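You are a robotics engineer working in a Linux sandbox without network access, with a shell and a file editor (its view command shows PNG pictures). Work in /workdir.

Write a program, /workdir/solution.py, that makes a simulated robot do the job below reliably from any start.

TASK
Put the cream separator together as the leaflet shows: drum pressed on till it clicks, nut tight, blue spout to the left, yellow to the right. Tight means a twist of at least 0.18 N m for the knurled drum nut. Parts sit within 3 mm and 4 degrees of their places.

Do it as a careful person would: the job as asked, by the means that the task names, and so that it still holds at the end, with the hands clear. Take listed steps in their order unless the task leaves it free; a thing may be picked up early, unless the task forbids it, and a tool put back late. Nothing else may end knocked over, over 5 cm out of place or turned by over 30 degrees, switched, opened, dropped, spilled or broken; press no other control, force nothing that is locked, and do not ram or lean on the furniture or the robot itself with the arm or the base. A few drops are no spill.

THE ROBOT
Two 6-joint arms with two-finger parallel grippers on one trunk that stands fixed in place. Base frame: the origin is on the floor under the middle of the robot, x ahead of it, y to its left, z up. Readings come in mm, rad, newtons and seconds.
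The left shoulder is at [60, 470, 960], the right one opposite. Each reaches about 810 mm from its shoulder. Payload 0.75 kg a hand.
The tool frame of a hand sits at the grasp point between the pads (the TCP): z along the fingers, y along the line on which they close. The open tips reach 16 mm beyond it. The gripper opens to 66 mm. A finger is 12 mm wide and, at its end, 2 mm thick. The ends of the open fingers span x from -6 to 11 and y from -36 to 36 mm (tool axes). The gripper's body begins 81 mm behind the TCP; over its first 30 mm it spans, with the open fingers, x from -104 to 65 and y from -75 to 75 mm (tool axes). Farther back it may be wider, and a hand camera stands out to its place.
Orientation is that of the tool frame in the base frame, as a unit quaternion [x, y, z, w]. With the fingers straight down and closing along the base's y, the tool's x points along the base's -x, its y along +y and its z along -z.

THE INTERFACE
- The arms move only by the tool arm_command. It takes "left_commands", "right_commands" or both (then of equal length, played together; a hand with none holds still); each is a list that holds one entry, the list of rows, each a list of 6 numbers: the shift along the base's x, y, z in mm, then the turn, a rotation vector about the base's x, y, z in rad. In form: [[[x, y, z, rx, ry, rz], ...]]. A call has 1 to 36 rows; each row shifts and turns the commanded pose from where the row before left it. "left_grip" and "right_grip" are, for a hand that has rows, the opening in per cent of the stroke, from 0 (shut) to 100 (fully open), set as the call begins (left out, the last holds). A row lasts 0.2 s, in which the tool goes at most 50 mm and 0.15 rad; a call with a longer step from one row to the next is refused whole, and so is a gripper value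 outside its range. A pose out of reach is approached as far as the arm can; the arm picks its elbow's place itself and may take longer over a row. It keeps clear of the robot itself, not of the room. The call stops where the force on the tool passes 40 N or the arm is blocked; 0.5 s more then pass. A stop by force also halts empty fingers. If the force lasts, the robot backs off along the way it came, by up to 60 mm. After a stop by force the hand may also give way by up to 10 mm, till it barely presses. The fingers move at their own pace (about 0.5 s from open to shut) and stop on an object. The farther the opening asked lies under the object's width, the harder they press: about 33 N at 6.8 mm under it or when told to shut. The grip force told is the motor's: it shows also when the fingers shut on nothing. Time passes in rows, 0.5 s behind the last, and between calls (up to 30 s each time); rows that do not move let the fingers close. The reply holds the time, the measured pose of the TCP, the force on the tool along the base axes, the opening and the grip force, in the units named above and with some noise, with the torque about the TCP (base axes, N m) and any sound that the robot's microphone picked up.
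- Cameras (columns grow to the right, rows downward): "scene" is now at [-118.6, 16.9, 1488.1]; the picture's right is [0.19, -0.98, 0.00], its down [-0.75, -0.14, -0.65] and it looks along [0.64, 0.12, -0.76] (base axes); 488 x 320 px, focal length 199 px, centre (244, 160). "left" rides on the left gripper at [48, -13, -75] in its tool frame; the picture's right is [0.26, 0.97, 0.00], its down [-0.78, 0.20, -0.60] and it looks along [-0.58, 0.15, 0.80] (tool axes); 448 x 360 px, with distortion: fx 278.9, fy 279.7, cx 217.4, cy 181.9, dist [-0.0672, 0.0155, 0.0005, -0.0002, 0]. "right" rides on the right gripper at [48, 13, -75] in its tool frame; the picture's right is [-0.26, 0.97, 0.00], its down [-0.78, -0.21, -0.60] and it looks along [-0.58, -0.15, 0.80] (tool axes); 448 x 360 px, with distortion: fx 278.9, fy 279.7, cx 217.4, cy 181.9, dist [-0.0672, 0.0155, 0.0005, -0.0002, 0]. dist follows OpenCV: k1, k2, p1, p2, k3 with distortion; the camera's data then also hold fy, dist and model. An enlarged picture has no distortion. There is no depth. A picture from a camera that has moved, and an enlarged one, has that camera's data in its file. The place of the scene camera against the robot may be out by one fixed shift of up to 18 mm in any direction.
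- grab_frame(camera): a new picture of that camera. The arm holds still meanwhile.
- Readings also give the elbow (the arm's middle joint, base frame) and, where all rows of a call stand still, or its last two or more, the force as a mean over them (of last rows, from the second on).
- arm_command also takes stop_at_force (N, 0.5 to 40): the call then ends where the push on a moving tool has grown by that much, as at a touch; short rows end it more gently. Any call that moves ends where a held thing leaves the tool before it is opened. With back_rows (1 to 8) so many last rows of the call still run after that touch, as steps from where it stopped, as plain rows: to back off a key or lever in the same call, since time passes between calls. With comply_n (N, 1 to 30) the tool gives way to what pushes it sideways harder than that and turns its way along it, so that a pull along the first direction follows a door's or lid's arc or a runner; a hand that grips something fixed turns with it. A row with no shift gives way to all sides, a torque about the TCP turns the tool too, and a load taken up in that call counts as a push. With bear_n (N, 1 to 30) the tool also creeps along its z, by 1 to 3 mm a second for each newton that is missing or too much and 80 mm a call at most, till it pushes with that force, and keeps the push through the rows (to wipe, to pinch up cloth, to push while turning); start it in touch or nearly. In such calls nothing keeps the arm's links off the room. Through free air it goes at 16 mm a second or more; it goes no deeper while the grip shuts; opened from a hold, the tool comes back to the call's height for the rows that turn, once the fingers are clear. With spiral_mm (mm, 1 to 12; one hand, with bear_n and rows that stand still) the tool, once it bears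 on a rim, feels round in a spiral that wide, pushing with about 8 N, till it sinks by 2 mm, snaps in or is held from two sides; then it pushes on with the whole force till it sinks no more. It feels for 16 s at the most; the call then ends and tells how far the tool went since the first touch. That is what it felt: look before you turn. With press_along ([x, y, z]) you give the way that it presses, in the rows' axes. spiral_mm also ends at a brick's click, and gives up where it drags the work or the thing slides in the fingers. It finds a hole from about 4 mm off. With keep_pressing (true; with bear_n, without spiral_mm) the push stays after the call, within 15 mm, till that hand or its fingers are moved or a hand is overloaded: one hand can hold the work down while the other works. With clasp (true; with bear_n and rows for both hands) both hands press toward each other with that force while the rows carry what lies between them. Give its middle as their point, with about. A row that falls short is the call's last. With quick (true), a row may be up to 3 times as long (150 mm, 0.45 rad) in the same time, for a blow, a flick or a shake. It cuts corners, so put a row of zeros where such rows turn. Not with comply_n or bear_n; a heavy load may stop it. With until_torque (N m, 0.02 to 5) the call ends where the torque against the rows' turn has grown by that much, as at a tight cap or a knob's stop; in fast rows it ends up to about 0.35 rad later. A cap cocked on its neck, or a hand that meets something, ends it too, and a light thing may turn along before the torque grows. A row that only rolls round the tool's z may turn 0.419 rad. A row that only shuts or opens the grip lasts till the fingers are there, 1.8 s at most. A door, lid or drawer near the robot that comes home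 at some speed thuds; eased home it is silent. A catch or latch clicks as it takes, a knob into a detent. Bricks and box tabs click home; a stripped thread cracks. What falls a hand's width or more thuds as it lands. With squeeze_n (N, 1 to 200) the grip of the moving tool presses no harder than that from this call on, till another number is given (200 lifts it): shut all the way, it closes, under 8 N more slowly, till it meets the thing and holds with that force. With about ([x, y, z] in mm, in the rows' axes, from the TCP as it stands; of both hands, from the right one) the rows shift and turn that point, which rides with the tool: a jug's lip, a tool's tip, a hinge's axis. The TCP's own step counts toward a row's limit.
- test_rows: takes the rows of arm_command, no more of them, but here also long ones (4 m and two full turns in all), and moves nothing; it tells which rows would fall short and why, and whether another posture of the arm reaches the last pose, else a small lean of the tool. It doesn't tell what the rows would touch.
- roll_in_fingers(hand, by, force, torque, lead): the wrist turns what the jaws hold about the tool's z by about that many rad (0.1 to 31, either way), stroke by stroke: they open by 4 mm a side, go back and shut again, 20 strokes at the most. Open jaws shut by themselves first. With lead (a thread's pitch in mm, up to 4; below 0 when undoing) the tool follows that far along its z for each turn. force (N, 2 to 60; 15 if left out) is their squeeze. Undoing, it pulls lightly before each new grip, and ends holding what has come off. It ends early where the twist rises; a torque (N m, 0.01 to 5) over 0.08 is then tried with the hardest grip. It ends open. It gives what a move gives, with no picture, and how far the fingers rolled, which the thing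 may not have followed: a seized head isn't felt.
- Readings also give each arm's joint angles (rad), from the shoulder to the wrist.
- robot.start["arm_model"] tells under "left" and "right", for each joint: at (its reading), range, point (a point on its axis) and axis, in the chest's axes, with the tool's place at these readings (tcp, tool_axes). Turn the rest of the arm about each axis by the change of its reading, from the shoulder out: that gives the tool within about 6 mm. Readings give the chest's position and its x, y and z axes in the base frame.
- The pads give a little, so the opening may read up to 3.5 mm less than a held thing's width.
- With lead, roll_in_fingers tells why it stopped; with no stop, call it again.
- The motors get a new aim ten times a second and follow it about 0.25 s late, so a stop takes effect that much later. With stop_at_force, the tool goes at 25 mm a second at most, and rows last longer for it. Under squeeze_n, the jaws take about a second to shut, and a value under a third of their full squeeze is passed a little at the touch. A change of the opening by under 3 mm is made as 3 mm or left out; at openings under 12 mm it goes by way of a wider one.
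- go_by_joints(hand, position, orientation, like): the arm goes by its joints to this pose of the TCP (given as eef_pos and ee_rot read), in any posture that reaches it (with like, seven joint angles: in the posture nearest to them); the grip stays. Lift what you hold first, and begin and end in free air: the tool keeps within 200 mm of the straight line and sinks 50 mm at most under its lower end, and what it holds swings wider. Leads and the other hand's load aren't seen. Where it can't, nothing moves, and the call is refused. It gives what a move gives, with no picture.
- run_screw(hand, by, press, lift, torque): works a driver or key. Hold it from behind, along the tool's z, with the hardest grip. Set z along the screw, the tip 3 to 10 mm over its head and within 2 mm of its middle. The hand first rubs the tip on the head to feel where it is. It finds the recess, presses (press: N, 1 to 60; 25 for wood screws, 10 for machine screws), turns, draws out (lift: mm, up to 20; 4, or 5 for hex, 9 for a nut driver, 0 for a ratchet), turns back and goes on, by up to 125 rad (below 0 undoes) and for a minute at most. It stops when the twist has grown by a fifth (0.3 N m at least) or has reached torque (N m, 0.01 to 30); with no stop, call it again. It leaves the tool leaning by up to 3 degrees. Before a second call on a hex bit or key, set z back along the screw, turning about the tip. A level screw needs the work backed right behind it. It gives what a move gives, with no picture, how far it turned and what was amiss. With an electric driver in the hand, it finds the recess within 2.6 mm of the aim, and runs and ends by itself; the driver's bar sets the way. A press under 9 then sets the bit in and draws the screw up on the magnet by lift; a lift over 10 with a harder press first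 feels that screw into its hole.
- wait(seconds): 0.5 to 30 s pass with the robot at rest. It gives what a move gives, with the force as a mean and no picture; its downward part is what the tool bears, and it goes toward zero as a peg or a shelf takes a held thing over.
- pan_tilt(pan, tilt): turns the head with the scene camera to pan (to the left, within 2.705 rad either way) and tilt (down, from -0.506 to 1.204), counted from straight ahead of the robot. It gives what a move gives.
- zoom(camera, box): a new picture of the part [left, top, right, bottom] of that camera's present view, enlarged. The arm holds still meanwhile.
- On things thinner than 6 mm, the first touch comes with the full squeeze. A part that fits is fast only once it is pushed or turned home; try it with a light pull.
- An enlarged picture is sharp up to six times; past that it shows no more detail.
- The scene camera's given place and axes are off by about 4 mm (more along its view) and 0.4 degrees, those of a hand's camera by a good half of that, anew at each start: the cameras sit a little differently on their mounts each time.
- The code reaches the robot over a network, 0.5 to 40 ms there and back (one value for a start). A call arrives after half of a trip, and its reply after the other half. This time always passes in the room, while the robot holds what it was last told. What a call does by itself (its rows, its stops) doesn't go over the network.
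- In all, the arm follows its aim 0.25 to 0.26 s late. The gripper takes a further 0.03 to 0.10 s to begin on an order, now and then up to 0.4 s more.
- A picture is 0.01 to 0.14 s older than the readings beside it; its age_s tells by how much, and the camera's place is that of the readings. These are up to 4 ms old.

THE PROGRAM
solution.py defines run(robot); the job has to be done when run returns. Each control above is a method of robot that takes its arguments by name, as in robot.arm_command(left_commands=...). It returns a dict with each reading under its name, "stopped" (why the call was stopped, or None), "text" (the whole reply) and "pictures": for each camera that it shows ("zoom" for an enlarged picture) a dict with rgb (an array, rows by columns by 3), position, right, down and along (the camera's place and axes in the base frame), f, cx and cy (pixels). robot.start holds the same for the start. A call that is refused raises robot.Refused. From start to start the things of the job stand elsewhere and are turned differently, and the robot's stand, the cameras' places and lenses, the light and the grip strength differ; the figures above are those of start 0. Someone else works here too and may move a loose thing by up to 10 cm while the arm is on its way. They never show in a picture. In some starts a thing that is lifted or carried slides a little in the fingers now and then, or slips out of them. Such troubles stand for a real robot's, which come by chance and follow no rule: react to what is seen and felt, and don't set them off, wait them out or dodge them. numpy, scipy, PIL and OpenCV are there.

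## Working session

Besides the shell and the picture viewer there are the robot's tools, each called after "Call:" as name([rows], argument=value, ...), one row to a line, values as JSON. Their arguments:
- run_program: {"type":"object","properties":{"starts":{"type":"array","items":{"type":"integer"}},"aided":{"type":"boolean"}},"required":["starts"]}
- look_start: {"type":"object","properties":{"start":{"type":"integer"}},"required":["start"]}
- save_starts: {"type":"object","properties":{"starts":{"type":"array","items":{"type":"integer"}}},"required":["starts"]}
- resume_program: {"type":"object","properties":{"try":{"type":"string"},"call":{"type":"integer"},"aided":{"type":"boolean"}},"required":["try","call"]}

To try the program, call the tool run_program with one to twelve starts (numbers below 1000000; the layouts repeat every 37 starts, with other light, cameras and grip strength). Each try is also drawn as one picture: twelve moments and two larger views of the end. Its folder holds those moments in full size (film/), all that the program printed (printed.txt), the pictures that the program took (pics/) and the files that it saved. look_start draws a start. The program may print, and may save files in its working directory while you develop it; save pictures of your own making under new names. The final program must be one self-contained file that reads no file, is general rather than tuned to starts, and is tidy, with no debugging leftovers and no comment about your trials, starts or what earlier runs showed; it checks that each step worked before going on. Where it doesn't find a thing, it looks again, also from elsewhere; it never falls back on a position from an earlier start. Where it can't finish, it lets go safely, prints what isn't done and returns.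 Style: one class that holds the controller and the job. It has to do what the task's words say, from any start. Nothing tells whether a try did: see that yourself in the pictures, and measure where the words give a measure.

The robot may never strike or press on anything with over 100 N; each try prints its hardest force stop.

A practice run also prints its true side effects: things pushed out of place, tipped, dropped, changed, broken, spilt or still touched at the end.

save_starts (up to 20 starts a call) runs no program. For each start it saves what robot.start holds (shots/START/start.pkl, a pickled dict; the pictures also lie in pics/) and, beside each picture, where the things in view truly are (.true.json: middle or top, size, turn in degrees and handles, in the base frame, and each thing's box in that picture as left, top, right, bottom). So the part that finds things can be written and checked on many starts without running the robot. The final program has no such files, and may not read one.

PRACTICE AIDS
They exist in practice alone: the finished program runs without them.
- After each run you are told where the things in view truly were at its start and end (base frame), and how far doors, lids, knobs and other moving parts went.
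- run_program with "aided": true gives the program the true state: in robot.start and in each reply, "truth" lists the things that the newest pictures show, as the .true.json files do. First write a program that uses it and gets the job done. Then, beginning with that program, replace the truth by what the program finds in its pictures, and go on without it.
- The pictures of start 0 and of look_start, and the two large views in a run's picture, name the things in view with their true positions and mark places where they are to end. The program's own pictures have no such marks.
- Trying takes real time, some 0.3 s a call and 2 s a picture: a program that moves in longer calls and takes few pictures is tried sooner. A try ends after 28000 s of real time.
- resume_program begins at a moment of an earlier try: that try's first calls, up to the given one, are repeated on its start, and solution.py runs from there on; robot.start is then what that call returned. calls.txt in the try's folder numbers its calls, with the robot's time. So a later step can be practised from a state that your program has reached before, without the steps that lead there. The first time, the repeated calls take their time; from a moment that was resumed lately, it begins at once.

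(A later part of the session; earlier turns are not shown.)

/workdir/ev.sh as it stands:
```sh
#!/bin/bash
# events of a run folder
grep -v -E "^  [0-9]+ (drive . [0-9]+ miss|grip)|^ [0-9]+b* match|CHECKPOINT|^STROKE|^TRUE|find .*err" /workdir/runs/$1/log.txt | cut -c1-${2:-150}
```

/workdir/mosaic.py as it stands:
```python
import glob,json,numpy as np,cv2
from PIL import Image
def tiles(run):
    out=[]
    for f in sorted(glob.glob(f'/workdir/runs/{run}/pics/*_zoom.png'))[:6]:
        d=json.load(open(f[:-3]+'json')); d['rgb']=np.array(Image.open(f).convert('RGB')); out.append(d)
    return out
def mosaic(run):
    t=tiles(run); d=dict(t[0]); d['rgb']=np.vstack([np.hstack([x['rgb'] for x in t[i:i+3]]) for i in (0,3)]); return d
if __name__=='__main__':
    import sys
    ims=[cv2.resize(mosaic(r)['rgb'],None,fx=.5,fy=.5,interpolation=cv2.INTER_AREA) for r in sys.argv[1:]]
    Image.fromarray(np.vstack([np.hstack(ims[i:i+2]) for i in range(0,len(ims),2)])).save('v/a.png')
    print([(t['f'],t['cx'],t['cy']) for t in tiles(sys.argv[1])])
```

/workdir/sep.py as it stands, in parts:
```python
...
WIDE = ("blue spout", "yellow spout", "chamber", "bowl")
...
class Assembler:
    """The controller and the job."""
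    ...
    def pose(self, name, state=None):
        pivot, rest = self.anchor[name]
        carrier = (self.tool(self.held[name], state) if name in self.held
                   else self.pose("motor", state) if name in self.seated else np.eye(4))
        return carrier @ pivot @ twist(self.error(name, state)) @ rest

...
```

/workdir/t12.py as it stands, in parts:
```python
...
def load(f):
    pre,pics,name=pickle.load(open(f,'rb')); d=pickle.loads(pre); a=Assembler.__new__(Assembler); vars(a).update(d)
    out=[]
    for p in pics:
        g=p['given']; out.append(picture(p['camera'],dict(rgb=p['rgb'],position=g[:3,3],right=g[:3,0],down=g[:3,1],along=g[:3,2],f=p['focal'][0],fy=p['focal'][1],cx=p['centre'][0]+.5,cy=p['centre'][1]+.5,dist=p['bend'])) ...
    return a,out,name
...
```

```bash
cd /workdir && for s in 54 62 51; do echo == $s; ./ev.sh 035_start$s 150; grep -E "^TRUE" runs/035_start$s/log.txt | cut -c1-120; done
```

```text
== 54
 10 find leaflet 5.3 4s (157.2 -231.6 -7.6 tilt 30.2 -1.6 yaw -3.2) 
PLAN stopper None
PLAN stopper None
PLAN drum left w14 tilt 15->15 final True cost 0.4 0.0s
   !52 arm_command stopped in row 5 (left hand): the held thing left the tool; the commanded pose is now the measured one stopped in row 5 (left hand)
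  52 drive l 17 FAILED miss [-203.1 59.0 -39.3|0.8 0.4 -20.2] F [ 2 -1  1] w0.0 
 52 TRAVEL False
 52 BRING False
 52 PUT_BACK None
TRANSFER drum False 
 60 ASTRAY ['drum'] []
 67 ASTRAY ['drum'] []
PLAN drum left w14 tilt 22->23 final True cost 1.7 0.0s
   !95 arm_command None heard: snap
 95 PRESS True
TRANSFER drum True [0.05 0.38 0.24 0.  ]
PLAN cone left w22 tilt 22->23 final True cost 0.3 0.0s
TRANSFER cone True [0.46 0.3  0.44 0.  ]
PLAN cover left w35 tilt 22->23 final True cost 0.3 0.0s
TRANSFER cover True [0.54 0.36 0.17 0.  ]
PLAN nut left w29 tilt 30->30 final True cost 0.8 0.1s
TRANSFER nut True [0.14 0.02 0.44 0.  ]
HEADING -0.5
PLAN stopper None
PLAN stopper None
PLAN blue spout right w3 tilt 0->0 final False cost 8.6 0.4s
TRANSFER blue spout True 
PLAN blue spout left w3 tilt 7->8 final True cost 0.5 0.0s
TRANSFER blue spout True [0.77 0.23 0.38 0.54]
PLAN yellow spout left w3 tilt 45->45 final True cost 2.5 0.1s
TRANSFER yellow spout True [0.51 0.48 0.27 0.08]
PLAN chamber left w3 tilt 15->15 final True cost 0.5 0.0s
TRANSFER chamber True [0.42 0.36 0.28 0.  ]
PLAN float left w43 tilt 22->23 final True cost 1.1 0.1s
TRANSFER float True [2.22 0.02 0.2  0.  ]
PLAN float left w43 tilt 22->23 final True cost 0.2 0.1s
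TRANSFER float True [0.72 0.   0.13 0.  ]
PLAN bowl left w4 tilt 22->23 final True cost 0.3 0.1s
TRANSFER bowl True [0.39 0.03 0.14 0.  ]
PLAN stopper left w9 tilt 42->42 final False cost 20.6 2.4s
TRANSFER stopper True 
PLAN stopper left w44 tilt 18->75 final False cost 14.2 2.4s
TRANSFER stopper True 
PLAN stopper left w44 tilt 45->45 final True cost 2.2 0.3s
 815 PRESS True
TRANSFER stopper True [0.42 0.54 0.27 0.  ]
END calls 835 real 2194s sim 1020s cpu 89s {'zoom': (324, 114), 'arm_command': (429, 1929), 'pan_tilt': (1, 1), 'wait': (16, 17), 'grab_frame': (65, 2
TRUE drum [-206.    62.    -0.5] yaw -85.0 tilt 0 foot [ 0. 69.] motor [515.0, 75.0, 820.0] -90.0
TRUE drum [ -0.    0.  106.5] yaw -32.0 tilt 0 foot [106. 175.] motor [515.0, 75.0, 820.0] -90.0
TRUE cone [ -0.   1. 122.] yaw -55.0 tilt 0 foot [122. 156.] motor [515.0, 75.0, 820.0] -90.0
TRUE cover [ -0.   1. 118.] yaw -70.0 tilt 0 foot [118. 162.] motor [515.0, 75.0, 820.0] -90.0
TRUE nut [  0.   0. 173.] yaw -145.0 tilt 0 foot [173. 185.] motor [514.0, 75.0, 820.0] -90.0
TRUE nut [  0.   0. 162.] yaw -152.0 tilt 0 foot [162. 174.] motor [513.0, 76.0, 820.0] -90.0
TRUE blue spout [-165.2  -59.4   -0. ] yaw 64.0 tilt 0 foot [ 0. 32.] motor [513.0, 76.0, 820.0] -90.0
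TRUE blue spout [ -1.7  -0.2 112. ] yaw 179.0 tilt 0 foot [112. 144.] motor [513.0, 76.0, 820.0] -90.0
TRUE yellow spout [ -2.  -0. 138.] yaw 0.0 tilt 0 foot [138. 170.] motor [513.0, 76.0, 820.0] -90.0
TRUE chamber [ -1.   -1.  163.9] yaw -112.0 tilt 0 foot [164. 206.] motor [513.0, 76.0, 820.0] -90.0
TRUE float [ -3.   -0.  179.5] yaw 135.0 tilt 0 foot [180. 203.] motor [513.0, 76.0, 820.0] -90.0
TRUE float [ -1.   -0.  179.5] yaw 135.0 tilt 0 foot [180. 203.] motor [513.0, 76.0, 820.0] -90.0
TRUE bowl [  0.  -1. 200.] yaw -142.0 tilt 0 foot [200. 284.] motor [513.0, 76.0, 820.0] -90.0
TRUE stopper [-164.   166.   -43.1] yaw -30.0 tilt 93 foot [-4. 21.] motor [513.0, 76.0, 820.0] -90.0
TRUE stopper [-166.    30.    -0.1] yaw -40.0 tilt 0 foot [  0. 104.] motor [513.0, 76.0, 820.0] -90.0
TRUE stopper [  1.   -1.  207.9] yaw -88.0 tilt 0 foot [208. 312.] motor [513.0, 76.0, 820.0] -90.0
== 62
 10 find leaflet 6.0 4s (203.2 -280.0 -7.5 tilt 29.4 6.3 yaw 11.7) 
PLAN stopper left w9 tilt 23->68 final False cost 16.4 2.2s
PLAN drum right w14 tilt 8->8 final True cost 0.1 0.1s
   !63 arm_command None heard: snap
 63 PRESS True
TRANSFER drum True [0.14 0.23 0.04 0.  ]
PLAN cone right w22 tilt 15->15 final True cost 0.3 0.0s
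TRANSFER cone True [0.52 0.52 0.19 0.  ]
PLAN cover right w35 tilt 15->15 final True cost 0.4 0.1s
TRANSFER cover True [0.75 0.43 0.07 0.  ]
PLAN nut right w29 tilt 8->8 final True cost 0.2 0.0s
TRANSFER nut True [0.11 0.29 0.45 0.  ]
HEADING -0.1
PLAN stopper left w9 tilt 23->68 final False cost 16.1 2.3s
PLAN blue spout right w3 tilt 0->0 final True cost 0.6 0.1s
TRANSFER blue spout True [0.73 0.2  0.58 0.18]
PLAN yellow spout right w50 tilt 8->8 final True cost 0.5 0.1s
TRANSFER yellow spout True [0.39 0.05 0.26 0.18]
PLAN chamber right w3 tilt 8->8 final True cost 0.1 0.1s
TRANSFER chamber True [0.35 0.18 0.18 0.  ]
PLAN float right w43 tilt 38->38 final True cost 0.8 0.1s
TRANSFER float True [1.55 0.28 0.22 0.  ]
PLAN bowl left w4 tilt 0->0 final False cost 8.3 0.3s
TRANSFER bowl True 
PLAN bowl right w4 tilt 23->23 final True cost 0.3 0.1s
 766 LOWER False
 789 LOWER False
TRANSFER bowl True [1.38 0.18 0.18 0.  ]
PLAN bowl right w4 tilt 15->15 final True cost 0.1 0.1s
TRANSFER bowl True [1.11 0.04 0.12 0.  ]
 876 ASTRAY ['motor'] [('mot', np.float64(0.3), 115)]
 884 ASTRAY ['motor'] [('mot', np.float64(0.28), 115)]
PLAN stopper right w44 tilt 46->45 final True cost 2.9 0.3s
  route right True 3.6s
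  route right False 0.4s
 901 TRAVEL False
  route right False 0.4s
 901 TRAVEL False
 901 BRING False
 903 PUT_BACK None
TRANSFER stopper False 
 913 ASTRAY ['motor'] [('mot', np.float64(0.24), 74)]
PLAN stopper left w44 tilt 13->80 final False cost 14.9 1.9s
TRANSFER stopper True 
PLAN stopper right w44 tilt 45->45 final True cost 2.0 0.3s
 958 APPROACH False
TRANSFER stopper False 
 964 ASTRAY ['stopper'] []
 971 ASTRAY ['motor', 'stopper'] [('mot', np.float64(0.29), 115)]
PLAN stopper None
 980 find stopper 0.0 4s  
 984 find stopper 0.0 4s  
PLAN stopper left w44 tilt 8->85 final False cost 13.7 2.0s
TRANSFER stopper True 
PLAN stopper right w44 tilt 34->35 final True cost 1.9 0.3s
 1062 PRESS True
TRANSFER stopper True [0.62 0.08 0.45 0.  ]
END calls 1082 real 3097s sim 1354s cpu 118s {'pan_tilt': (1, 1), 'zoom': (361, 150), 'arm_command': (602, 2741), 'grab_frame': (101, 51), 'wait': (17
TRUE drum [  0.    0.  106.5] yaw -103.0 tilt 0 foot [106. 175.] motor [515.0, -125.0, 820.0] -90.0
TRUE cone [ -0.   0. 122.] yaw -75.0 tilt 0 foot [122. 156.] motor [515.0, -125.0, 820.0] -90.0
TRUE cover [  1.   0. 118.] yaw -60.0 tilt 0 foot [118. 162.] motor [515.0, -125.0, 820.0] -90.0
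TRUE nut [ -0.   0. 173.] yaw -80.0 tilt 0 foot [173. 185.] motor [515.0, -125.0, 820.0] -90.0
TRUE nut [ -0.   0. 162.] yaw -85.0 tilt 0 foot [162. 174.] motor [514.0, -125.0, 820.0] -90.0
TRUE blue spout [ -1.    0.7 112. ] yaw -180.0 tilt 0 foot [112. 144.] motor [514.0, -125.0, 820.0] -90.0
TRUE yellow spout [ -1.   1. 138.] yaw 0.0 tilt 0 foot [138. 170.] motor [514.0, -125.0, 820.0] -90.0
TRUE chamber [  0.    1.  163.9] yaw -121.0 tilt 0 foot [164. 206.] motor [514.0, -125.0, 820.0] -90.0
TRUE float [ -1.   -1.  179.5] yaw 113.0 tilt 0 foot [180. 203.] motor [514.0, -125.0, 820.0] -90.0
TRUE bowl [-167.  270.    0.] yaw -109.0 tilt 0 foot [ 0. 84.] motor [514.0, -125.0, 820.0] -90.0
TRUE bowl [  1.  -3. 200.] yaw -110.0 tilt 0 foot [200. 284.] motor [514.0, -125.0, 820.0] -90.0
TRUE bowl [ -1.  -4. 200.] yaw -110.0 tilt 0 foot [200. 284.] motor [514.0, -125.0, 820.0] -90.0
TRUE stopper [-28.  169.  -43.1] yaw -94.0 tilt 93 foot [-4. 21.] motor [514.0, -125.0, 820.0] -90.0
TRUE stopper [-172.   263.   -43.1] yaw 141.0 tilt 93 foot [-4. 21.] motor [514.0, -125.0, 820.0] -90.0
TRUE stopper [-172.   263.   -43.1] yaw 141.0 tilt 93 foot [-4. 21.] motor [514.0, -125.0, 820.0] -90.0
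TRUE stopper [-115.   244.    -0.1] yaw -40.0 tilt 0 foot [  0. 104.] motor [514.0, -125.0, 820.0] -90.0
TRUE stopper [ -1.   -4.  207.9] yaw -90.0 tilt 1 foot [208. 312.] motor [514.0, -125.0, 820.0] -90.0
== 51
 10 find leaflet 5.9 4s (193.2 -269.2 -7.4 tilt 30.2 -1.0 yaw -0.9) 
PLAN stopper None
PLAN stopper left w44 tilt 55->55 final False cost 17.7 2.2s
TRANSFER stopper True 
PLAN drum right w14 tilt 30->30 final True cost 0.7 0.0s
   !89 arm_command None heard: snap
 89 PRESS True
TRANSFER drum True [0.1  0.42 0.14 0.  ]
PLAN cone right w22 tilt 30->30 final True cost 1.1 0.0s
TRANSFER cone True [0.38 0.21 0.37 0.  ]
PLAN cover left w35 tilt 38->38 final True cost 0.9 0.1s
TRANSFER cover True [0.6  0.34 0.23 0.  ]
PLAN nut right w29 tilt 30->30 final True cost 1.2 0.1s
TRANSFER nut True [0.32 0.24 0.88 0.  ]
HEADING -0.4
PLAN stopper right w44 tilt 60->60 final True cost 3.0 0.4s
PLAN blue spout right w3 tilt 0->0 final False cost 8.9 0.4s
TRANSFER blue spout True 
PLAN blue spout right w3 tilt 23->23 final True cost 0.6 0.1s
TRANSFER blue spout True [0.98 0.14 0.05 0.16]
PLAN yellow spout right w50 tilt 30->30 final True cost 2.2 0.1s
TRANSFER yellow spout True [0.26 0.58 0.15 0.07]
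PLAN chamber right w3 tilt 38->38 final True cost 0.7 0.1s
TRANSFER chamber True [0.84 1.04 0.59 0.  ]
PLAN float left w43 tilt 37->38 final True cost 1.9 0.1s
TRANSFER float True [0.97 0.13 0.23 0.  ]
PLAN bowl left w4 tilt 31->38 final True cost 0.9 0.1s
TRANSFER bowl True [0.56 0.18 0.03 0.  ]
PLAN stopper right w44 tilt 60->60 final True cost 3.0 0.3s
 735 PRESS True
TRANSFER stopper True [0.48 1.37 0.54 0.  ]
END calls 754 real 2306s sim 983s cpu 72s {'arm_command': (413, 2065), 'grab_frame': (59, 30), 'wait': (13, 16), 'pan_tilt': (1, 1), 'zoom': (268, 104
TRUE stopper [-193.  -176.    -0.1] yaw -159.0 tilt 0 foot [  0. 104.] motor [515.0, -25.0, 820.0] -90.0
TRUE drum [  0.   -0.  106.5] yaw 137.0 tilt 0 foot [106. 175.] motor [515.0, -25.0, 820.0] -90.0
TRUE cone [  0.   0. 122.] yaw -128.0 tilt 0 foot [122. 156.] motor [515.0, -25.0, 820.0] -90.0
TRUE cover [ -0.  -0. 118.] yaw 12.0 tilt 0 foot [118. 162.] motor [515.0, -25.0, 820.0] -90.0
TRUE nut [  0.   0. 173.] yaw -130.0 tilt 0 foot [173. 185.] motor [515.0, -25.0, 820.0] -90.0
TRUE nut [  0.   0. 162.] yaw -134.0 tilt 0 foot [162. 174.] motor [515.0, -26.0, 820.0] -90.0
TRUE blue spout [ -42.9 -150.1   -0. ] yaw 120.0 tilt 0 foot [ 0. 32.] motor [515.0, -26.0, 820.0] -90.0
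TRUE blue spout [ -1.    0.7 112. ] yaw 180.0 tilt 0 foot [112. 144.] motor [515.0, -26.0, 820.0] -90.0
TRUE yellow spout [ -2.  -0. 138.] yaw 0.0 tilt 0 foot [138. 170.] motor [515.0, -26.0, 820.0] -90.0
TRUE chamber [ -2.    0.  163.9] yaw -109.0 tilt 0 foot [164. 206.] motor [515.0, -26.0, 820.0] -90.0
TRUE float [ -3.    0.  179.5] yaw -110.0 tilt 0 foot [180. 203.] motor [515.0, -26.0, 820.0] -90.0
TRUE bowl [ -2.   0. 200.] yaw 169.0 tilt 0 foot [200. 284.] motor [515.0, -26.0, 820.0] -90.0
TRUE stopper [ -2.    1.  207.9] yaw -89.0 tilt 0 foot [208. 312.] motor [515.0, -26.0, 820.0] -90.0
```

```bash
cd /workdir && cat > t21.py <<'E'
from off import *
import re
run=sys.argv[1]; L={l.split()[0]:l for l in open(f'runs/{run}/log.txt') if ' match ' in l}
for f in sorted(glob.glob(f'runs/{run}/ov/*.pkl')):
    tag=f.split('/')[-1][:-4]
    if int(tag[:4])<int(sys.argv[2]) or int(tag[:4])>int(sys.argv[3]): continue
    pre,pics,name=pickle.load(open(f,'rb')); d=pickle.loads(pre); a=Assembler.__new__(Assembler); vars(a).update(d)
    if len(pics)<3: continue
    M=a.pose('motor')[:3,3]; print(tag,M[:2].round(1),np.sqrt(np.diag(a.cov)[a.slot['motor']][:2]).round(2),' '.join(f"{n[:3]}{(a.pose(n)[:2,3]-M[:2]).round(1)}" for n in a.seated if n in WIDE),'|',re.sub(r'S:.*\(','(',L[tag][6:]).strip()[6:110])
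E
python t21.py 035_start62 480 880; python t21.py 035_start51 440 800
```

```text
0513 [ 530.3 -129.9] [0.31 0.31]  | blue spout q0.78/0.70 (-0.3 -1.7 185.7 tilt 0.3 0.4 yaw -179.9) err[ 1.7 -1.4  0.5] tt1
0520 [ 530.5 -129.8] [0.32 0.31]  | blue spout q0.78/0.73 (0.3 -0.2 129.9 tilt -0.1 0.3 yaw 179.7) err[ 0.4 -0.8 -0.3] tt0
0524 [ 530.5 -129.8] [0.32 0.32]  | blue spout q0.82/0.79 (-0.8 -0.7 112.1 tilt -0.3 0.3 yaw 179.9) err[ 0.2 -0.4 -0.1] tt0
0534 [ 530.6 -129.9] [0.11 0.09]  | blue spout q0.79/0.80 (0.1 0.7 112.2 tilt -0.5 0.4 yaw -179.9) err[ 0.9  0.1 -0. ] tt0
0562 [ 530.6 -129.9] [0.31 0.31] blu[-0.   0.7] | yellow spout q0.73/0.90 (1.6 0.8 186.6 tilt -0.1 -0.4 yaw -0.7) err[ 0.2 -0.2  0.4] tt0
0569 [ 530.7 -129.9] [0.32 0.31] blu[-0.1  0.7] | yellow spout q0.75/0.84 (0.6 0.5 149.9 tilt -0.1 -0.1 yaw -0.1) err[ 0.5 -0.5 -0. ] tt0
0573 [ 530.7 -129.9] [0.32 0.31] blu[-0.1  0.6] | yellow spout q0.73/0.91 (-0.5 -0.3 137.8 tilt -0.1 0.1 yaw -0.2) err[ 0.4 -0.2 -0.1] tt0
0581 [ 530.7 -129.9] [0.1  0.09] blu[0.1 0.4] | yellow spout q0.76/0.85 (-0.1 0.6 137.9 tilt -0.2 0.1 yaw -0.2) err[ 0.7 -0.4  0.1] tt0
0609 [ 530.6 -129.8] [0.31 0.31] blu[0.1 0.4] yel[-0.2  0.6] | chamber q0.76 (-0.7 1.2 188.3 tilt -0.2 -0.5) err[ 0.3 -1.   0.4] tt1
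0618 [ 530.7 -129.8] [0.32 0.31] blu[0.1 0.3] yel[-0.2  0.4] | chamber q0.74 (1.6 1.5 177.3 tilt -0.4 -0.2) err[ 0.4 -0.6  0.5] tt1
0625 [ 530.7 -129.8] [0.32 0.31] blu[0.  0.3] yel[-0.2  0.4] | chamber q0.75 (-0.1 1.1 176.5 tilt -0.0 -0.2) err[-0.1 -1.  -0.3] tt0
0629 [ 530.8 -129.8] [0.32 0.31] blu[0.  0.3] yel[-0.2  0.4] | chamber q0.75 (0.4 0.6 164.0 tilt -0.1 -0.1) err[ 0.3 -0.4  0.2] tt0
0637 [ 530.9 -129.9] [0.1  0.09] blu[0.  0.3] yel[-0.1  0.5] | chamber q0.76 (0.1 0.6 163.8 tilt -0.1 0.2) err[ 0.1 -0.4 -0. ] tt0
0666 [ 530.8 -129.8] [0.31 0.31] blu[-0.   0.3] yel[-0.   0.5] cha[0.2 0.6] | float q0.81 (-1.0 -0.4 192.4 tilt 0.3 0.2) err[ 0.  -0.3 -0. ] tt0
0671 [ 530.8 -129.8] [0.31 0.31] blu[-0.   0.4] yel[-0.   0.5] cha[0.2 0.5] | float q0.78 (0.3 0.4 193.4 tilt -0.1 -0.1) err[ 0.3 -0.6 -0. ] tt0
0675 [ 530.8 -129.8] [0.31 0.31] blu[-0.   0.4] yel[-0.   0.5] cha[0.2 0.5] | float q0.88 (-0.1 -0.0 184.5 tilt -0.3 -0.2) err[-0.2 -0.1  0. ] tt1
0685 [ 530.8 -129.7] [0.09 0.08] blu[-0.   0.4] yel[-0.   0.5] cha[0.2 0.5] | float q0.89 (-0.5 -1.2 180.3 tilt 0.2 -0.0) err[ 0.6 -0.2  0.8] tt0
0746 [ 530.9 -129.8] [0.31 0.31] blu[-0.1  0.4] yel[-0.   0.6] cha[0.3 0.6] | bowl q0.49 (1.6 -0.7 209.0 tilt -0.9 0.7) err[-1.1 -0.2  2. ] tt2
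0746b [ 530.9 -129.8] [0.31 0.31] blu[-0.1  0.4] yel[-0.   0.6] cha[0.3 0.6] | bowl q0.74 (3.4 -1.4 207.4 tilt -1.6 1.7) err[ 0.2 -0.1  0.3] tt2
0754 [ 530.9 -129.8] [0.32 0.31] blu[-0.1  0.4] yel[-0.   0.6] cha[0.  0.7] | bowl q0.74 (-0.7 -0.7 208.7 tilt 0.3 0.3) err[ 0.5 -0.4  0.7] tt1
0758 [ 530.9 -129.7] [0.32 0.31] blu[-0.1  0.4] yel[-0.   0.6] cha[0.  0.6] | bowl q0.75 (-0.2 -0.3 209.7 tilt -0.2 0.0) err[ 0.6 -0.3 -0.3] tt0
0762 [ 530.9 -129.7] [0.31 0.31] blu[-0.1  0.4] yel[-0.   0.6] cha[0.  0.6] | bowl q0.39 (-0.0 -0.5 199.6 tilt 0.3 0.0) err[ 1.2 -0.5 -2.4] tt2
0762b [ 530.9 -129.7] [0.31 0.31] blu[-0.1  0.4] yel[-0.   0.6] cha[0.  0.6] | bowl q0.72 (-0.9 1.0 202.0 tilt 1.1 -1.5) err[ 0.9 -0.   0. ] tt2
0766 [ 530.3 -130.2] [0.32 0.31] blu[-0.1  0.4] yel[-0.1  0.6] cha[-0.1  0.5] | bowl q0.36 (0.9 -0.1 199.7 tilt 0.1 -0.7) err[ 1.  -0.7 -2.3] tt2
0766b [ 530.3 -130.2] [0.32 0.31] blu[-0.1  0.4] yel[-0.1  0.6] cha[-0.1  0.5] | bowl q0.72 (0.0 1.6 202.4 tilt 1.3 -1.9) err[1.  0.2 0.4] tt2
0775 [ 530.2 -130.2] [0.31 0.31] blu[-0.1  0.4] yel[-0.1  0.6] cha[-0.2  0.6] | bowl q0.26 (-0.4 0.7 209.2 tilt 0.1 0.0) err[0.7 2.7 5.2] tt3
0775b [ 530.2 -130.2] [0.31 0.31] blu[-0.1  0.4] yel[-0.1  0.6] cha[-0.2  0.6] | bowl q0.69 (1.5 -2.8 204.4 tilt -1.9 2.3) err[1.1 0.9 0.3] tt3
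0781 [ 529.8 -130.8] [0.32 0.31] blu[-0.1  0.4] yel[-0.1  0.6] cha[-0.4 -0.1] | bowl q0.74 (-0.5 0.4 212.6 tilt -0.0 -0.1) err[1.5 1.3 0.6] tt0
0785 [ 529.8 -130.8] [0.32 0.31] blu[-0.1  0.4] yel[-0.1  0.6] cha[-0.5 -0.2] | bowl q0.34 (1.6 -0.2 199.1 tilt 0.2 0.0) err[ 3.8  1.8 -3.9] tt3
0785b [ 529.8 -130.8] [0.32 0.31] blu[-0.1  0.4] yel[-0.1  0.6] cha[-0.5 -0.2] | bowl q0.73 (-0.5 1.4 202.5 tilt 1.6 -1.9) err[ 2.6  2.  -0.6] tt3
0789 [ 529.1 -131.7] [0.32 0.31] blu[-0.1  0.4] yel[-0.1  0.6] cha[-0.2  0.3] | bowl q0.36 (2.0 1.2 200.0 tilt 0.2 -0.6) err[ 2.1  0.8 -2. ] tt2
0789b [ 529.1 -131.7] [0.32 0.31] blu[-0.1  0.4] yel[-0.1  0.6] cha[-0.2  0.3] | bowl q0.73 (1.4 3.0 202.6 tilt 1.0 -2.2) err[2.1 1.3 0.6] tt2
0796 [ 529.2 -131.5] [0.32 0.31] blu[-0.1  0.4] yel[-0.1  0.6] cha[0.9 0.8] | bowl q0.22 (-1.1 0.3 210.7 tilt 0.1 -0.1) err[-1.   3.2  6.7] tt4
0796b [ 529.2 -131.5] [0.32 0.31] blu[-0.1  0.4] yel[-0.1  0.6] cha[0.9 0.8] | bowl q0.67 (1.5 -3.8 204.6 tilt -2.2 3.3) err[-0.1  1.6  0.5] tt4
0804 [ 530.5 -132. ] [0.32 0.32] blu[-0.1  0.4] yel[-0.1  0.6] cha[ 1.1 -0. ] | bowl q0.73 (0.7 -0.3 209.1 tilt -0.1 0.3) err[0.6 1.9 0.1] tt0
0808 [ 530.6 -132.2] [0.32 0.32] blu[-0.1  0.4] yel[-0.1  0.6] cha[ 0.8 -0.4] | bowl q0.34 (1.3 -1.1 199.1 tilt 0.1 -0.2) err[ 1.4  1.8 -2.9] tt2
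0808b [ 530.6 -132.2] [0.32 0.32] blu[-0.1  0.4] yel[-0.1  0.6] cha[ 0.8 -0.4] | bowl q0.73 (-0.8 0.3 202.4 tilt 1.4 -1.9) err[0.2 2.  0.4] tt2
0812 [ 530.5 -132.1] [0.32 0.31] blu[-0.1  0.4] yel[-0.1  0.6] cha[ 0.5 -0.5] | bowl q0.39 (0.7 -0.2 200.0 tilt 0.5 -0.5) err[ 1.1  1.5 -2. ] tt2
0812b [ 530.5 -132.1] [0.32 0.31] blu[-0.1  0.4] yel[-0.1  0.6] cha[ 0.5 -0.5] | bowl q0.73 (0.4 1.1 201.9 tilt 1.1 -1.6) err[ 1.2  1.9 -0.1] tt2
0822 [ 530.6 -132.1] [0.1  0.09] blu[-0.1  0.4] yel[-0.1  0.6] cha[ 0.3 -0.6] | bowl q0.76 (1.4 -0.9 199.8 tilt -0.2 0.0) err[ 0.2  2.2 -0.2] tt0
0853 [ 530.6 -132.1] [0.31 0.31] blu[-0.1  0.4] yel[-0.1  0.6] cha[ 0.2 -0.5] | bowl q0.75 (1.5 -0.8 209.2 tilt -0.5 0.6) err[1.2 2.6 0.2] tt1
0860 [ 529.2 -132.6] [0.32 0.32] blu[-0.1  0.4] yel[-0.1  0.6] cha[ 0.1 -0.7] | bowl q0.76 (-0.6 -0.7 209.6 tilt 0.2 0.3) err[1.6 2.6 0.6] tt1
0864 [ 528.9 -132.7] [0.32 0.32] blu[-0.1  0.4] yel[-0.1  0.6] cha[-0.  -0.5] | bowl q0.37 (1.2 -0.7 199.4 tilt -0.1 -0.2) err[ 2.2  2.1 -2.6] tt2
0864b [ 528.9 -132.7] [0.32 0.32] blu[-0.1  0.4] yel[-0.1  0.6] cha[-0.  -0.5] | bowl q0.72 (0.3 0.9 202.0 tilt 0.4 -1.9) err[ 1.6  2.6 -0. ] tt2
0870 [ 529.2 -132.7] [0.11 0.1 ] blu[-0.1  0.4] yel[-0.1  0.6] cha[ 0.  -0.5] | bowl q0.75 (0.5 -1.2 200.0 tilt -0.1 0.0) err[ 1.4  2.8 -0. ] tt0
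0490 [528.1 -22.4] [0.31 0.31]  | blue spout q0.68/0.73 (-0.8 -0.5 184.1 tilt 0.4 0.4 yaw -179.2) err[ 0.8 -0.2 -0.2] tt1
0494 [528.1 -22.4] [0.32 0.31]  | blue spout q0.76/0.72 (-0.6 -0.4 130.9 tilt 0.1 -0.4 yaw 179.7) err[ 0.7 -0.3  0.2] tt0
0498 [528.2 -22.4] [0.32 0.32]  | blue spout q0.75/0.71 (0.3 -0.0 111.6 tilt -0.2 -0.1 yaw 179.9) err[ 0.4 -0.8 -0.3] tt0
0504 [528.4 -22.3] [0.11 0.09]  | blue spout q0.73/0.81 (-0.5 0.8 111.9 tilt -0.1 0.0 yaw 179.7) err[ 0.7  0.1 -0.1] tt0
0535 [528.4 -22.4] [0.31 0.31] blu[-0.5  0.7] | yellow spout q0.69 (-1.6 1.3 185.7 tilt 0.3 -0.0 yaw 0.1) err[ 1.5  0.4 -0.3] tt0
0540 [528.6 -22.6] [0.32 0.32] blu[-0.4  0.9] | yellow spout q0.74 (-1.0 0.5 151.0 tilt -0.0 0.0 yaw -0.2) err[ 0.9 -0.4  0.1] tt0
0544 [528.4 -22.4] [0.32 0.31] blu[-0.3  0.7] | yellow spout q0.73 (-0.9 -0.3 138.1 tilt 0.4 0.4 yaw -0.2) err[ 1.1 -0.2 -0.6] tt0
0550 [528.1 -22.5] [0.13 0.1 ] blu[ 0.1 -0. ] | yellow spout q0.73/0.86 (-0.2 0.0 137.4 tilt -0.0 -0.1 yaw -0.1) err[ 1.7  0.  -0.6] tt0
0576 [528.1 -22.4] [0.32 0.31] blu[-0.  -0.1] yel[-0.2 -0.1] | chamber q0.55 (0.3 -1.6 186.2 tilt -0.1 0.2) err[ 1.2 -0.5 -1.7] tt1
0576b [528.1 -22.4] [0.32 0.31] blu[-0.  -0.1] yel[-0.2 -0.1] | chamber q0.69 (0.4 -1.8 187.0 tilt -0.8 0.9) err[ 1.1 -0.5 -0.8] tt1
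0582 [528.  -22.3] [0.32 0.31] blu[-0.1 -0. ] yel[-0.1 -0.1] | chamber q0.69 (-0.4 0.5 176.3 tilt 0.1 -0.1) err[ 1.6 -0.5 -0.6] tt0
0586 [528.  -22.3] [0.32 0.31] blu[-0.1 -0. ] yel[ 0.  -0.2] | chamber q0.62 (-0.0 -1.4 163.5 tilt 0.2 0.4) err[ 2.  -0.2 -0.3] tt0
0592 [527.9 -22.5] [0.1  0.09] blu[-0.1 -0. ] yel[-0.  -0.3] | chamber q0.65 (-0.7 0.2 163.0 tilt 0.6 0.2) err[ 1.5  0.3 -0.9] tt0
0620 [527.9 -22.4] [0.31 0.31] blu[-0.1 -0. ] yel[-0.  -0.4] cha[-0.7  0.4] | float q0.77 (0.2 -0.7 192.6 tilt -0.2 -0.0) err[1.2 0.3 0.2] tt0
0624 [527.9 -22.5] [0.32 0.31] blu[-0.1 -0. ] yel[-0.  -0.4] cha[-0.9  0.2] | float q0.78 (-0.9 -0.6 185.5 tilt 0.1 -0.0) err[1.1 0.4 0.1] tt0
0633 [527.9 -22.5] [0.1  0.08] blu[-0.1 -0. ] yel[-0.  -0.5] cha[-0.9  0.2] | float q0.90 (-1.4 -0.1 179.9 tilt 0.2 -0.2) err[ 1.7 -0.2  0.4] tt0
0661 [527.9 -22.4] [0.31 0.31] blu[-0.1 -0.1] yel[-0.1 -0.5] cha[-0.9  0.2] | bowl q0.71 (0.6 0.3 209.9 tilt -0.5 -2.0) err[ 2.2 -0.2 -0.1] tt2
0667 [527.8 -22.5] [0.32 0.31] blu[-0.1 -0.1] yel[-0.1 -0.5] cha[-0.6  0.2] | bowl q0.70 (-1.0 0.6 210.6 tilt 0.0 -0.1) err[ 2.  -0.5 -0.4] tt0
0671 [527.7 -22.5] [0.32 0.31] blu[-0.1 -0.1] yel[-0.1 -0.5] cha[-0.6  0.2] | bowl q0.68 (0.4 0.2 200.4 tilt -0.3 -0.5) err[ 2.1 -0.2 -0.6] tt1
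0678 [527.8 -22.5] [0.1  0.08] blu[-0.1 -0.1] yel[-0.1 -0.5] cha[-0.5  0.1] | bowl q0.70 (-0.4 -0.5 199.8 tilt -0.0 0.0) err[ 1.6 -0.4 -0.2] tt0
0708 [527.8 -22.5] [0.31 0.31] blu[-0.1 -0.1] yel[-0.1 -0.5] cha[-0.5  0.1] bow[-0.3 -0.3] | stopper q0.69/0.79 (2.9 -1.2 230.9 tilt -1.0 0.1 yaw 89.4) err[ 1.9 -0.1 -0. ] tt1
0715 [528.  -22.2] [0.34 0.33] blu[-0.1 -0.1] yel[-0.1 -0.5] cha[-0.5  0.1] bow[-0.7  0.1] | stopper q0.69/0.82 (-1.3 0.4 232.6 tilt 0.2 -0.1 yaw 89.7) err[ 1.9 -0.7 -0.3] tt0
0719 [528.1 -22.2] [0.34 0.32] blu[-0.1 -0.1] yel[-0.1 -0.5] cha[-0.5  0.2] bow[-0.8  0.1] | stopper q0.57/0.84 (0.2 -0.6 220.7 tilt -0.2 -0.3 yaw 89.9) err[ 2.  -0.9 -0.2] tt1
0723 [528.2 -22.2] [0.35 0.33] blu[-0.1 -0.1] yel[-0.1 -0.5] cha[-0.5  0.2] bow[-0.8  0.1] | stopper q0.67/0.84 (0.4 0.0 216.3 tilt -0.3 -0.4 yaw 89.9) err[ 2.1 -0.3 -0.6] tt0
0727 [528.  -22.1] [0.34 0.33] blu[-0.1 -0.1] yel[-0.1 -0.5] cha[-0.5  0.2] bow[-0.7  0.1] | stopper q0.74/0.34 (-0.5 -0.6 208.5 tilt 0.1 0.2 yaw 89.4) err[ 1.6 -0.4 -1.4] tt0
0727b [528.  -22.1] [0.34 0.33] blu[-0.1 -0.1] yel[-0.1 -0.5] cha[-0.5  0.2] bow[-0.7  0.1] | stopper q0.66/0.87 (-0.7 -0.6 209.5 tilt 0.5 -0.1 yaw 88.4) err[ 1.8 -0.7 -0.4] tt0
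0731 [528.2 -22.2] [0.34 0.33] blu[-0.1 -0.1] yel[-0.1 -0.5] cha[-0.5  0.2] bow[-0.8  0.1] | stopper q0.73/0.91 (-0.8 -0.6 207.8 tilt 0.2 0.1 yaw 89.4) err[ 1.3 -0.5 -0.1] tt0
0735 [528.2 -22.1] [0.34 0.33] blu[-0.1 -0.1] yel[-0.1 -0.5] cha[-0.5  0.2] bow[-0.8  0.1] | stopper q0.76/0.90 (-1.0 -0.7 207.8 tilt 0.2 0.1 yaw 89.6) err[ 2.1 -0.6 -0.1] tt0
0741 [528.3 -22.2] [0.17 0.14] blu[-0.1 -0.1] yel[-0.1 -0.5] cha[-0.5  0.2] bow[-0.9  0.1] | stopper q0.79/0.55 (-1.4 0.1 207.1 tilt 0.5 -0.2 yaw 89.9) err[ 1.  -1.1 -0.8] tt0
0741b [528.3 -22.2] [0.17 0.14] blu[-0.1 -0.1] yel[-0.1 -0.5] cha[-0.5  0.2] bow[-0.9  0.1] | stopper q0.81/0.60 (-1.3 0.3 207.2 tilt 0.2 -0.2 yaw 92.9) err[ 0.8 -0.9 -0.7] tt0
```

```bash
cd /workdir && awk '$1>=738 && $1<=872 || /TRANSFER|PLAN/' runs/035_start62/log.txt | sed -n '/PLAN bowl right/,/PLAN stopper/p' | cut -c1-190
```

```text
PLAN bowl right w4 tilt 23->23 final True cost 0.3 0.1s
  738 grip l 66 -> 65.8 f0.0
  739 drive l 3 miss [-1.1 3.0 1.5|-0.3 -0.4 0.2] F [-6  5 -2] w65.8 
  740 drive r 1 miss [0.4 -1.5 1.5|-0.4 -0.2 -0.3] F [0 2 0] w2.7 
  741 drive r 1 miss [0.2 -1.2 -1.5|-0.4 -0.1 -0.1] F [3 1 0] w2.7 
  742 drive r 1 miss [0.0 -1.4 1.3|-0.4 -0.1 -0.2] F [-7 -4 -6] w2.7 
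  743 drive r 1 miss [0.5 -0.3 -0.7|-0.1 -0.1 -0.2] F [4 2 0] w2.7 
 0746 match bowl q0.49 S:bow67/390 L:bow26/204 R:bow23/86 (1.6 -0.7 209.0 tilt -0.9 0.7) err[-1.1 -0.2  2. ] tt2
  747 drive r 1 miss [0.1 2.8 -3.0|-0.3 0.1 0.0] F [-9 -4 -6] w2.7 
  748 drive r 1 miss [-0.1 2.8 -2.8|-0.3 0.3 0.2] F [9 5 1] w2.7 
  749 drive r 1 miss [1.5 0.7 -2.6|-0.0 0.3 -0.1] F [10  4  0] w2.7 
  750 drive r 1 miss [0.8 0.1 -2.5|-0.0 0.2 0.1] F [10  5  1] w2.7 
  751 drive r 1 miss [-0.0 -0.5 -2.4|-0.2 0.4 0.2] F [ 3  2 -3] w2.7 
 0754 match bowl q0.74 S:bow75/398 L:bow73/198 R:bow71/87 (-0.7 -0.7 208.7 tilt 0.3 0.3) err[ 0.5 -0.4  0.7] tt1
  755 drive r 1 miss [-0.4 -0.3 -1.1|-0.1 -0.2 0.2] F [10  4  0] w2.7 
 0758 match bowl q0.75 S:bow77/398 L:bow73/196 R:bow71/83 (-0.2 -0.3 209.7 tilt -0.2 0.0) err[ 0.6 -0.3 -0.3] tt0
  759 drive r 2 miss [-0.4 -1.2 -0.8|-0.1 0.3 -0.1] F [6 2 6] w2.5 {'push': 4, 'learn': False}
 0762 match bowl q0.39 S:bow50/373 L:bow24/163 R:bow21/84 (-0.0 -0.5 199.6 tilt 0.3 0.0) err[ 1.2 -0.5 -2.4] tt2
  763 drive r 1 miss [0.4 -1.9 -1.3|0.4 0.4 -0.3] F [6 2 9] w2.5 {'push': 9, 'learn': False}
 0766 match bowl q0.36 S:mot45,bow47/376 L:bow20/162 R:bow15/88 (0.9 -0.1 199.7 tilt 0.1 -0.7) err[ 1.  -0.7 -2.3] tt2
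 766 LOWER False
  767 drive r 1 miss [-2.0 0.5 -2.9|-0.2 0.2 -0.1] F [-6 -2 -5] w2.5 
  768 drive r 2 miss [-1.1 -0.2 1.7|0.3 0.1 -0.1] F [-8 -4 -6] w2.5 
  769 drive r 1 miss [2.0 -0.6 2.2|0.1 -0.7 -0.2] F [2 0 0] w2.5 
  770 drive r 1 miss [-1.0 -0.4 -3.1|-0.0 0.4 0.0] F [4 2 1] w2.5 
  771 drive r 1 miss [-0.8 -0.2 -2.8|0.0 0.3 0.0] F [ 0 -1 -2] w2.5 
  772 drive r 1 miss [-0.6 -0.2 -1.8|-0.1 0.1 -0.0] F [-7 -3 -5] w2.5 
 0775 match bowl q0.26 S:mot28,blu45,bow33/394 L:bow18/197 R:bow10/86 (-0.4 0.7 209.2 tilt 0.1 0.0) err[0.7 2.7 5.2] tt3
  776 drive r 1 miss [-0.6 1.0 2.4|-0.2 -0.2 0.1] F [-9 -4 -6] w2.5 
  777 drive r 1 miss [-0.2 0.7 2.5|-0.2 -0.2 0.2] F [ 2  2 -1] w2.5 
  778 drive r 1 miss [-0.1 0.3 1.1|0.2 0.1 0.1] F [7 4 0] w2.5 
 0781 match bowl q0.74 S:mot26,blu44,bow75/397 L:bow73/200 R:bow74/85 (-0.5 0.4 212.6 tilt -0.0 -0.1) err[1.5 1.3 0.6] tt0
  782 drive r 2 miss [1.6 -0.6 -1.2|-0.2 0.2 0.2] F [5 1 8] w2.5 {'push': 4, 'learn': False}
 0785 match bowl q0.34 S:mot5,blu34,yel29,bow41/375 L:bow22/162 R:bow21/87 (1.6 -0.2 199.1 tilt 0.2 0.0) err[ 3.8  1.8 -3.9] tt3
  786 drive r 2 miss [1.7 -0.1 -1.1|0.2 0.3 -0.3] F [ 8  3 10] w2.5 {'push': 9, 'learn': False}
 0789 match bowl q0.36 S:mot14,blu35,yel10,bow47/368 L:bow23/164 R:bow18/87 (2.0 1.2 200.0 tilt 0.2 -0.6) err[ 2.1  0.8 -2. ] tt2
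 789 LOWER False
  790 drive r 1 miss [-0.7 0.7 -1.6|0.0 -0.1 -0.1] F [-8 -3 -6] w2.5 
  791 drive r 2 miss [0.2 -0.8 -3.5|0.1 0.2 -0.2] F [-5 -3 -6] w2.5 
  792 drive r 1 miss [-0.6 -1.1 -2.0|-0.0 0.3 -0.1] F [-4 -3 -6] w2.5 
  793 drive r 1 miss [-0.1 -0.7 -0.5|0.1 0.1 0.0] F [-7 -3 -5] w2.5 
 0796 match bowl q0.22 S:mot14,yel9,cha35,bow26/388 L:cha35,bow21/201 R:bow8/88 (-1.1 0.3 210.7 tilt 0.1 -0.1) err[-1.   3.2  6.7] tt4
  797 drive r 1 miss [0.9 -1.1 4.1|-0.2 -0.4 -0.0] F [-8 -4 -7] w2.5 
  798 drive r 1 miss [1.1 -0.4 2.2|-0.1 -0.3 -0.0] F [7 2 0] w2.5 
  799 drive r 1 miss [0.3 -0.7 1.9|-0.1 -0.1 0.0] F [ 2  2 -3] w2.5 
  800 drive r 1 miss [1.1 -0.3 1.6|-0.1 -0.2 0.0] F [7 4 0] w2.5 
  801 drive r 1 miss [0.3 0.0 -1.2|-0.1 0.0 0.0] F [9 5 0] w2.5 
 0804 match bowl q0.73 S:mot14,yel6,cha49,bow75/394 L:cha46,bow69/202 R:bow71/89 (0.7 -0.3 209.1 tilt -0.1 0.3) err[0.6 1.9 0.1] tt0
  805 drive r 2 miss [0.9 -1.0 -1.5|-0.0 0.2 0.0] F [6 3 7] w2.4 {'push': 4, 'learn': False}
 0808 match bowl q0.34 S:mot12,yel5,bow43/372 L:bow20/167 R:bow22/89 (1.3 -1.1 199.1 tilt 0.1 -0.2) err[ 1.4  1.8 -2.9] tt2
  809 drive r 1 miss [1.0 -0.7 -1.2|0.4 0.4 0.0] F [ 6  2 10] w2.5 {'push': 9, 'learn': False}
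 0812 match bowl q0.39 S:mot8,yel3,bow51/370 L:bow22/167 R:bow25/85 (0.7 -0.2 200.0 tilt 0.5 -0.5) err[ 1.1  1.5 -2. ] tt2
  813 drive r 1 miss [-0.9 1.6 0.9|0.4 -0.0 -0.0] F [10  4  1] w2.4 {'learn': False}
  814 drive r 1 miss [-1.0 1.5 1.1|0.5 -0.1 0.1] F [-1  0 -1] w2.4 
  815 drive r 1 miss [-1.7 0.3 2.1|-0.0 0.1 0.0] F [-8 -4 -6] w2.4 
  816 drive r 1 miss [-0.9 0.6 2.3|0.1 -0.1 0.1] F [-3 -1 -2] w2.4 
  817 drive r 1 miss [0.2 0.7 1.3|0.2 -0.3 0.0] F [2 1 1] w2.4 
  818 grip r 30 -> 30.4 f0.1
  819 drive r 6 miss [1.0 0.1 1.1|0.2 -0.2 -0.2] F [-1  0 -3] w30.4 
 0822 match bowl q0.76 S:mot15,yel5,bow79/391 L:bow69/180 R:bow78/109 (1.4 -0.9 199.8 tilt -0.2 0.0) err[ 0.2  2.2 -0.2] tt0
TRANSFER bowl True [1.38 0.18 0.18 0.  ]
PLAN bowl right w4 tilt 15->15 final True cost 0.1 0.1s
  830 drive l 3 miss [-1.3 2.1 1.4|0.1 0.1 -0.1] F [3 1 2] w65.8 
  831 drive r 3 miss [0.0 -0.1 3.2|0.3 -0.1 0.4] F [-1 -1 -3] w30.4 
 0832 match bowl q0.74 R:bow74/128 (0.7 -0.7 199.9 tilt 0.0 -0.1) err[-0.3  2.2 -0.1] tt0
  833 drive r 5 miss [-0.1 1.3 2.5|0.3 -0.2 0.1] F [2 1 4] w30.4 
 0834 match bowl q0.67 R:bow67/127 (0.7 -0.7 199.9 tilt 0.2 -0.1) err[-0.2  2.2 -0.1] tt0
  835 drive r 3 miss [-1.4 1.9 1.1|0.3 -0.4 0.1] F [2 0 2] w30.4 
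 0836 match bowl q0.71 R:bow71/120 (0.7 -0.6 199.9 tilt 0.2 -0.2) err[-0.2  2.3 -0.1] tt0
  837 drive r 1 miss [-1.0 1.1 -1.1|0.1 0.1 0.1] F [-7 -4 -4] w30.4 
  838 drive r 1 miss [0.9 -0.8 2.9|-0.0 0.1 -0.3] F [-7 -4 -3] w30.4 
  839 drive r 1 miss [1.0 -0.1 1.8|0.1 -0.1 -0.3] F [7 4 2] w30.4 
  840 drive r 1 miss [1.1 0.3 -0.3|0.2 -0.1 0.1] F [7 4 3] w30.4 
  841 drive r 1 miss [0.3 0.5 -0.7|0.2 0.0 0.3] F [7 4 1] w30.4 
  842 grip r 0 -> 2.1 f33.0
  843 drive r 3 miss [-1.1 -1.0 -5.8|-0.5 0.5 0.1] F [-8 -5 -6] w2.1 
 0844 match bowl q0.69 R:bow69/96 (-4.7 -4.5 209.1 tilt 0.5 1.2) err[0.7 2.4 0.1] tt2
  845 drive r 9 miss [0.1 -1.5 -3.8|-0.2 0.6 0.3] F [10  4  1] w2.2 
  846 drive l 3 miss [-0.8 -2.2 0.4|-0.2 -0.1 -0.1] F [-6  5 -2] w65.8 
  847 drive r 1 miss [-0.8 -2.0 -1.9|-0.4 0.4 0.0] F [ 5  3 -1] w2.2 
  848 drive r 1 miss [1.2 -1.2 -0.7|-0.1 -0.1 -0.1] F [-1  0 -4] w2.2 
  849 drive r 1 miss [-0.7 -1.3 2.7|-0.2 0.2 -0.1] F [-5 -3 -6] w2.2 
  850 drive r 1 miss [0.2 -0.5 -1.8|-0.1 -0.0 -0.1] F [6 3 0] w2.2 
 0853 match bowl q0.75 S:mot12,blu39,yel11,cha50,bow81/384 L:yel32,cha37,bow67/202 R:bow70/97 (1.5 -0.8 209.2 tilt -0.5 0.6) err[1.2 2.6 0.2] tt1
  854 drive r 1 miss [-1.1 1.2 -0.9|-0.1 0.2 -0.1] F [-9 -4 -6] w2.2 
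  855 drive r 1 miss [-0.7 0.4 -0.5|-0.0 0.1 0.0] F [ 1  1 -4] w2.2 
  856 drive r 1 miss [-1.1 0.0 -0.9|-0.0 0.2 0.0] F [-8 -4 -6] w2.2 
  857 drive r 1 miss [-1.0 -0.1 -0.9|-0.1 0.3 0.0] F [-8 -4 -6] w2.2 
 0860 match bowl q0.76 S:mot11,blu40,yel28,bow80/385 L:cha46,bow70/197 R:bow73/98 (-0.6 -0.7 209.6 tilt 0.2 0.3) err[1.6 2.6 0.6] tt1
  861 drive r 2 miss [1.2 -0.8 -1.3|-0.1 0.1 0.1] F [3 1 7] w2.1 {'push': 4, 'learn': False}
 0864 match bowl q0.37 S:mot8,blu34,yel18,bow48/361 L:bow24/159 R:bow19/98 (1.2 -0.7 199.4 tilt -0.1 -0.2) err[ 2.2  2.1 -2.6] tt2
  865 drive r 1 miss [0.2 -0.2 0.0|0.3 0.1 -0.0] F [-7 -4 -4] w2.1 {'learn': False}
  866 grip r 30 -> 30.1 f0.0
  867 drive r 6 miss [1.7 -0.5 3.4|0.5 -0.4 0.0] F [-1  1 -2] w30.1 
 0870 match bowl q0.75 S:mot1,blu32,yel15,bow78/397 L:bow65/176 R:bow78/105 (0.5 -1.2 200.0 tilt -0.1 0.0) err[ 1.4  2.8 -0. ] tt0
TRANSFER bowl True [1.11 0.04 0.12 0.  ]
PLAN stopper right w44 tilt 46->45 final True cost 2.9 0.3s
```

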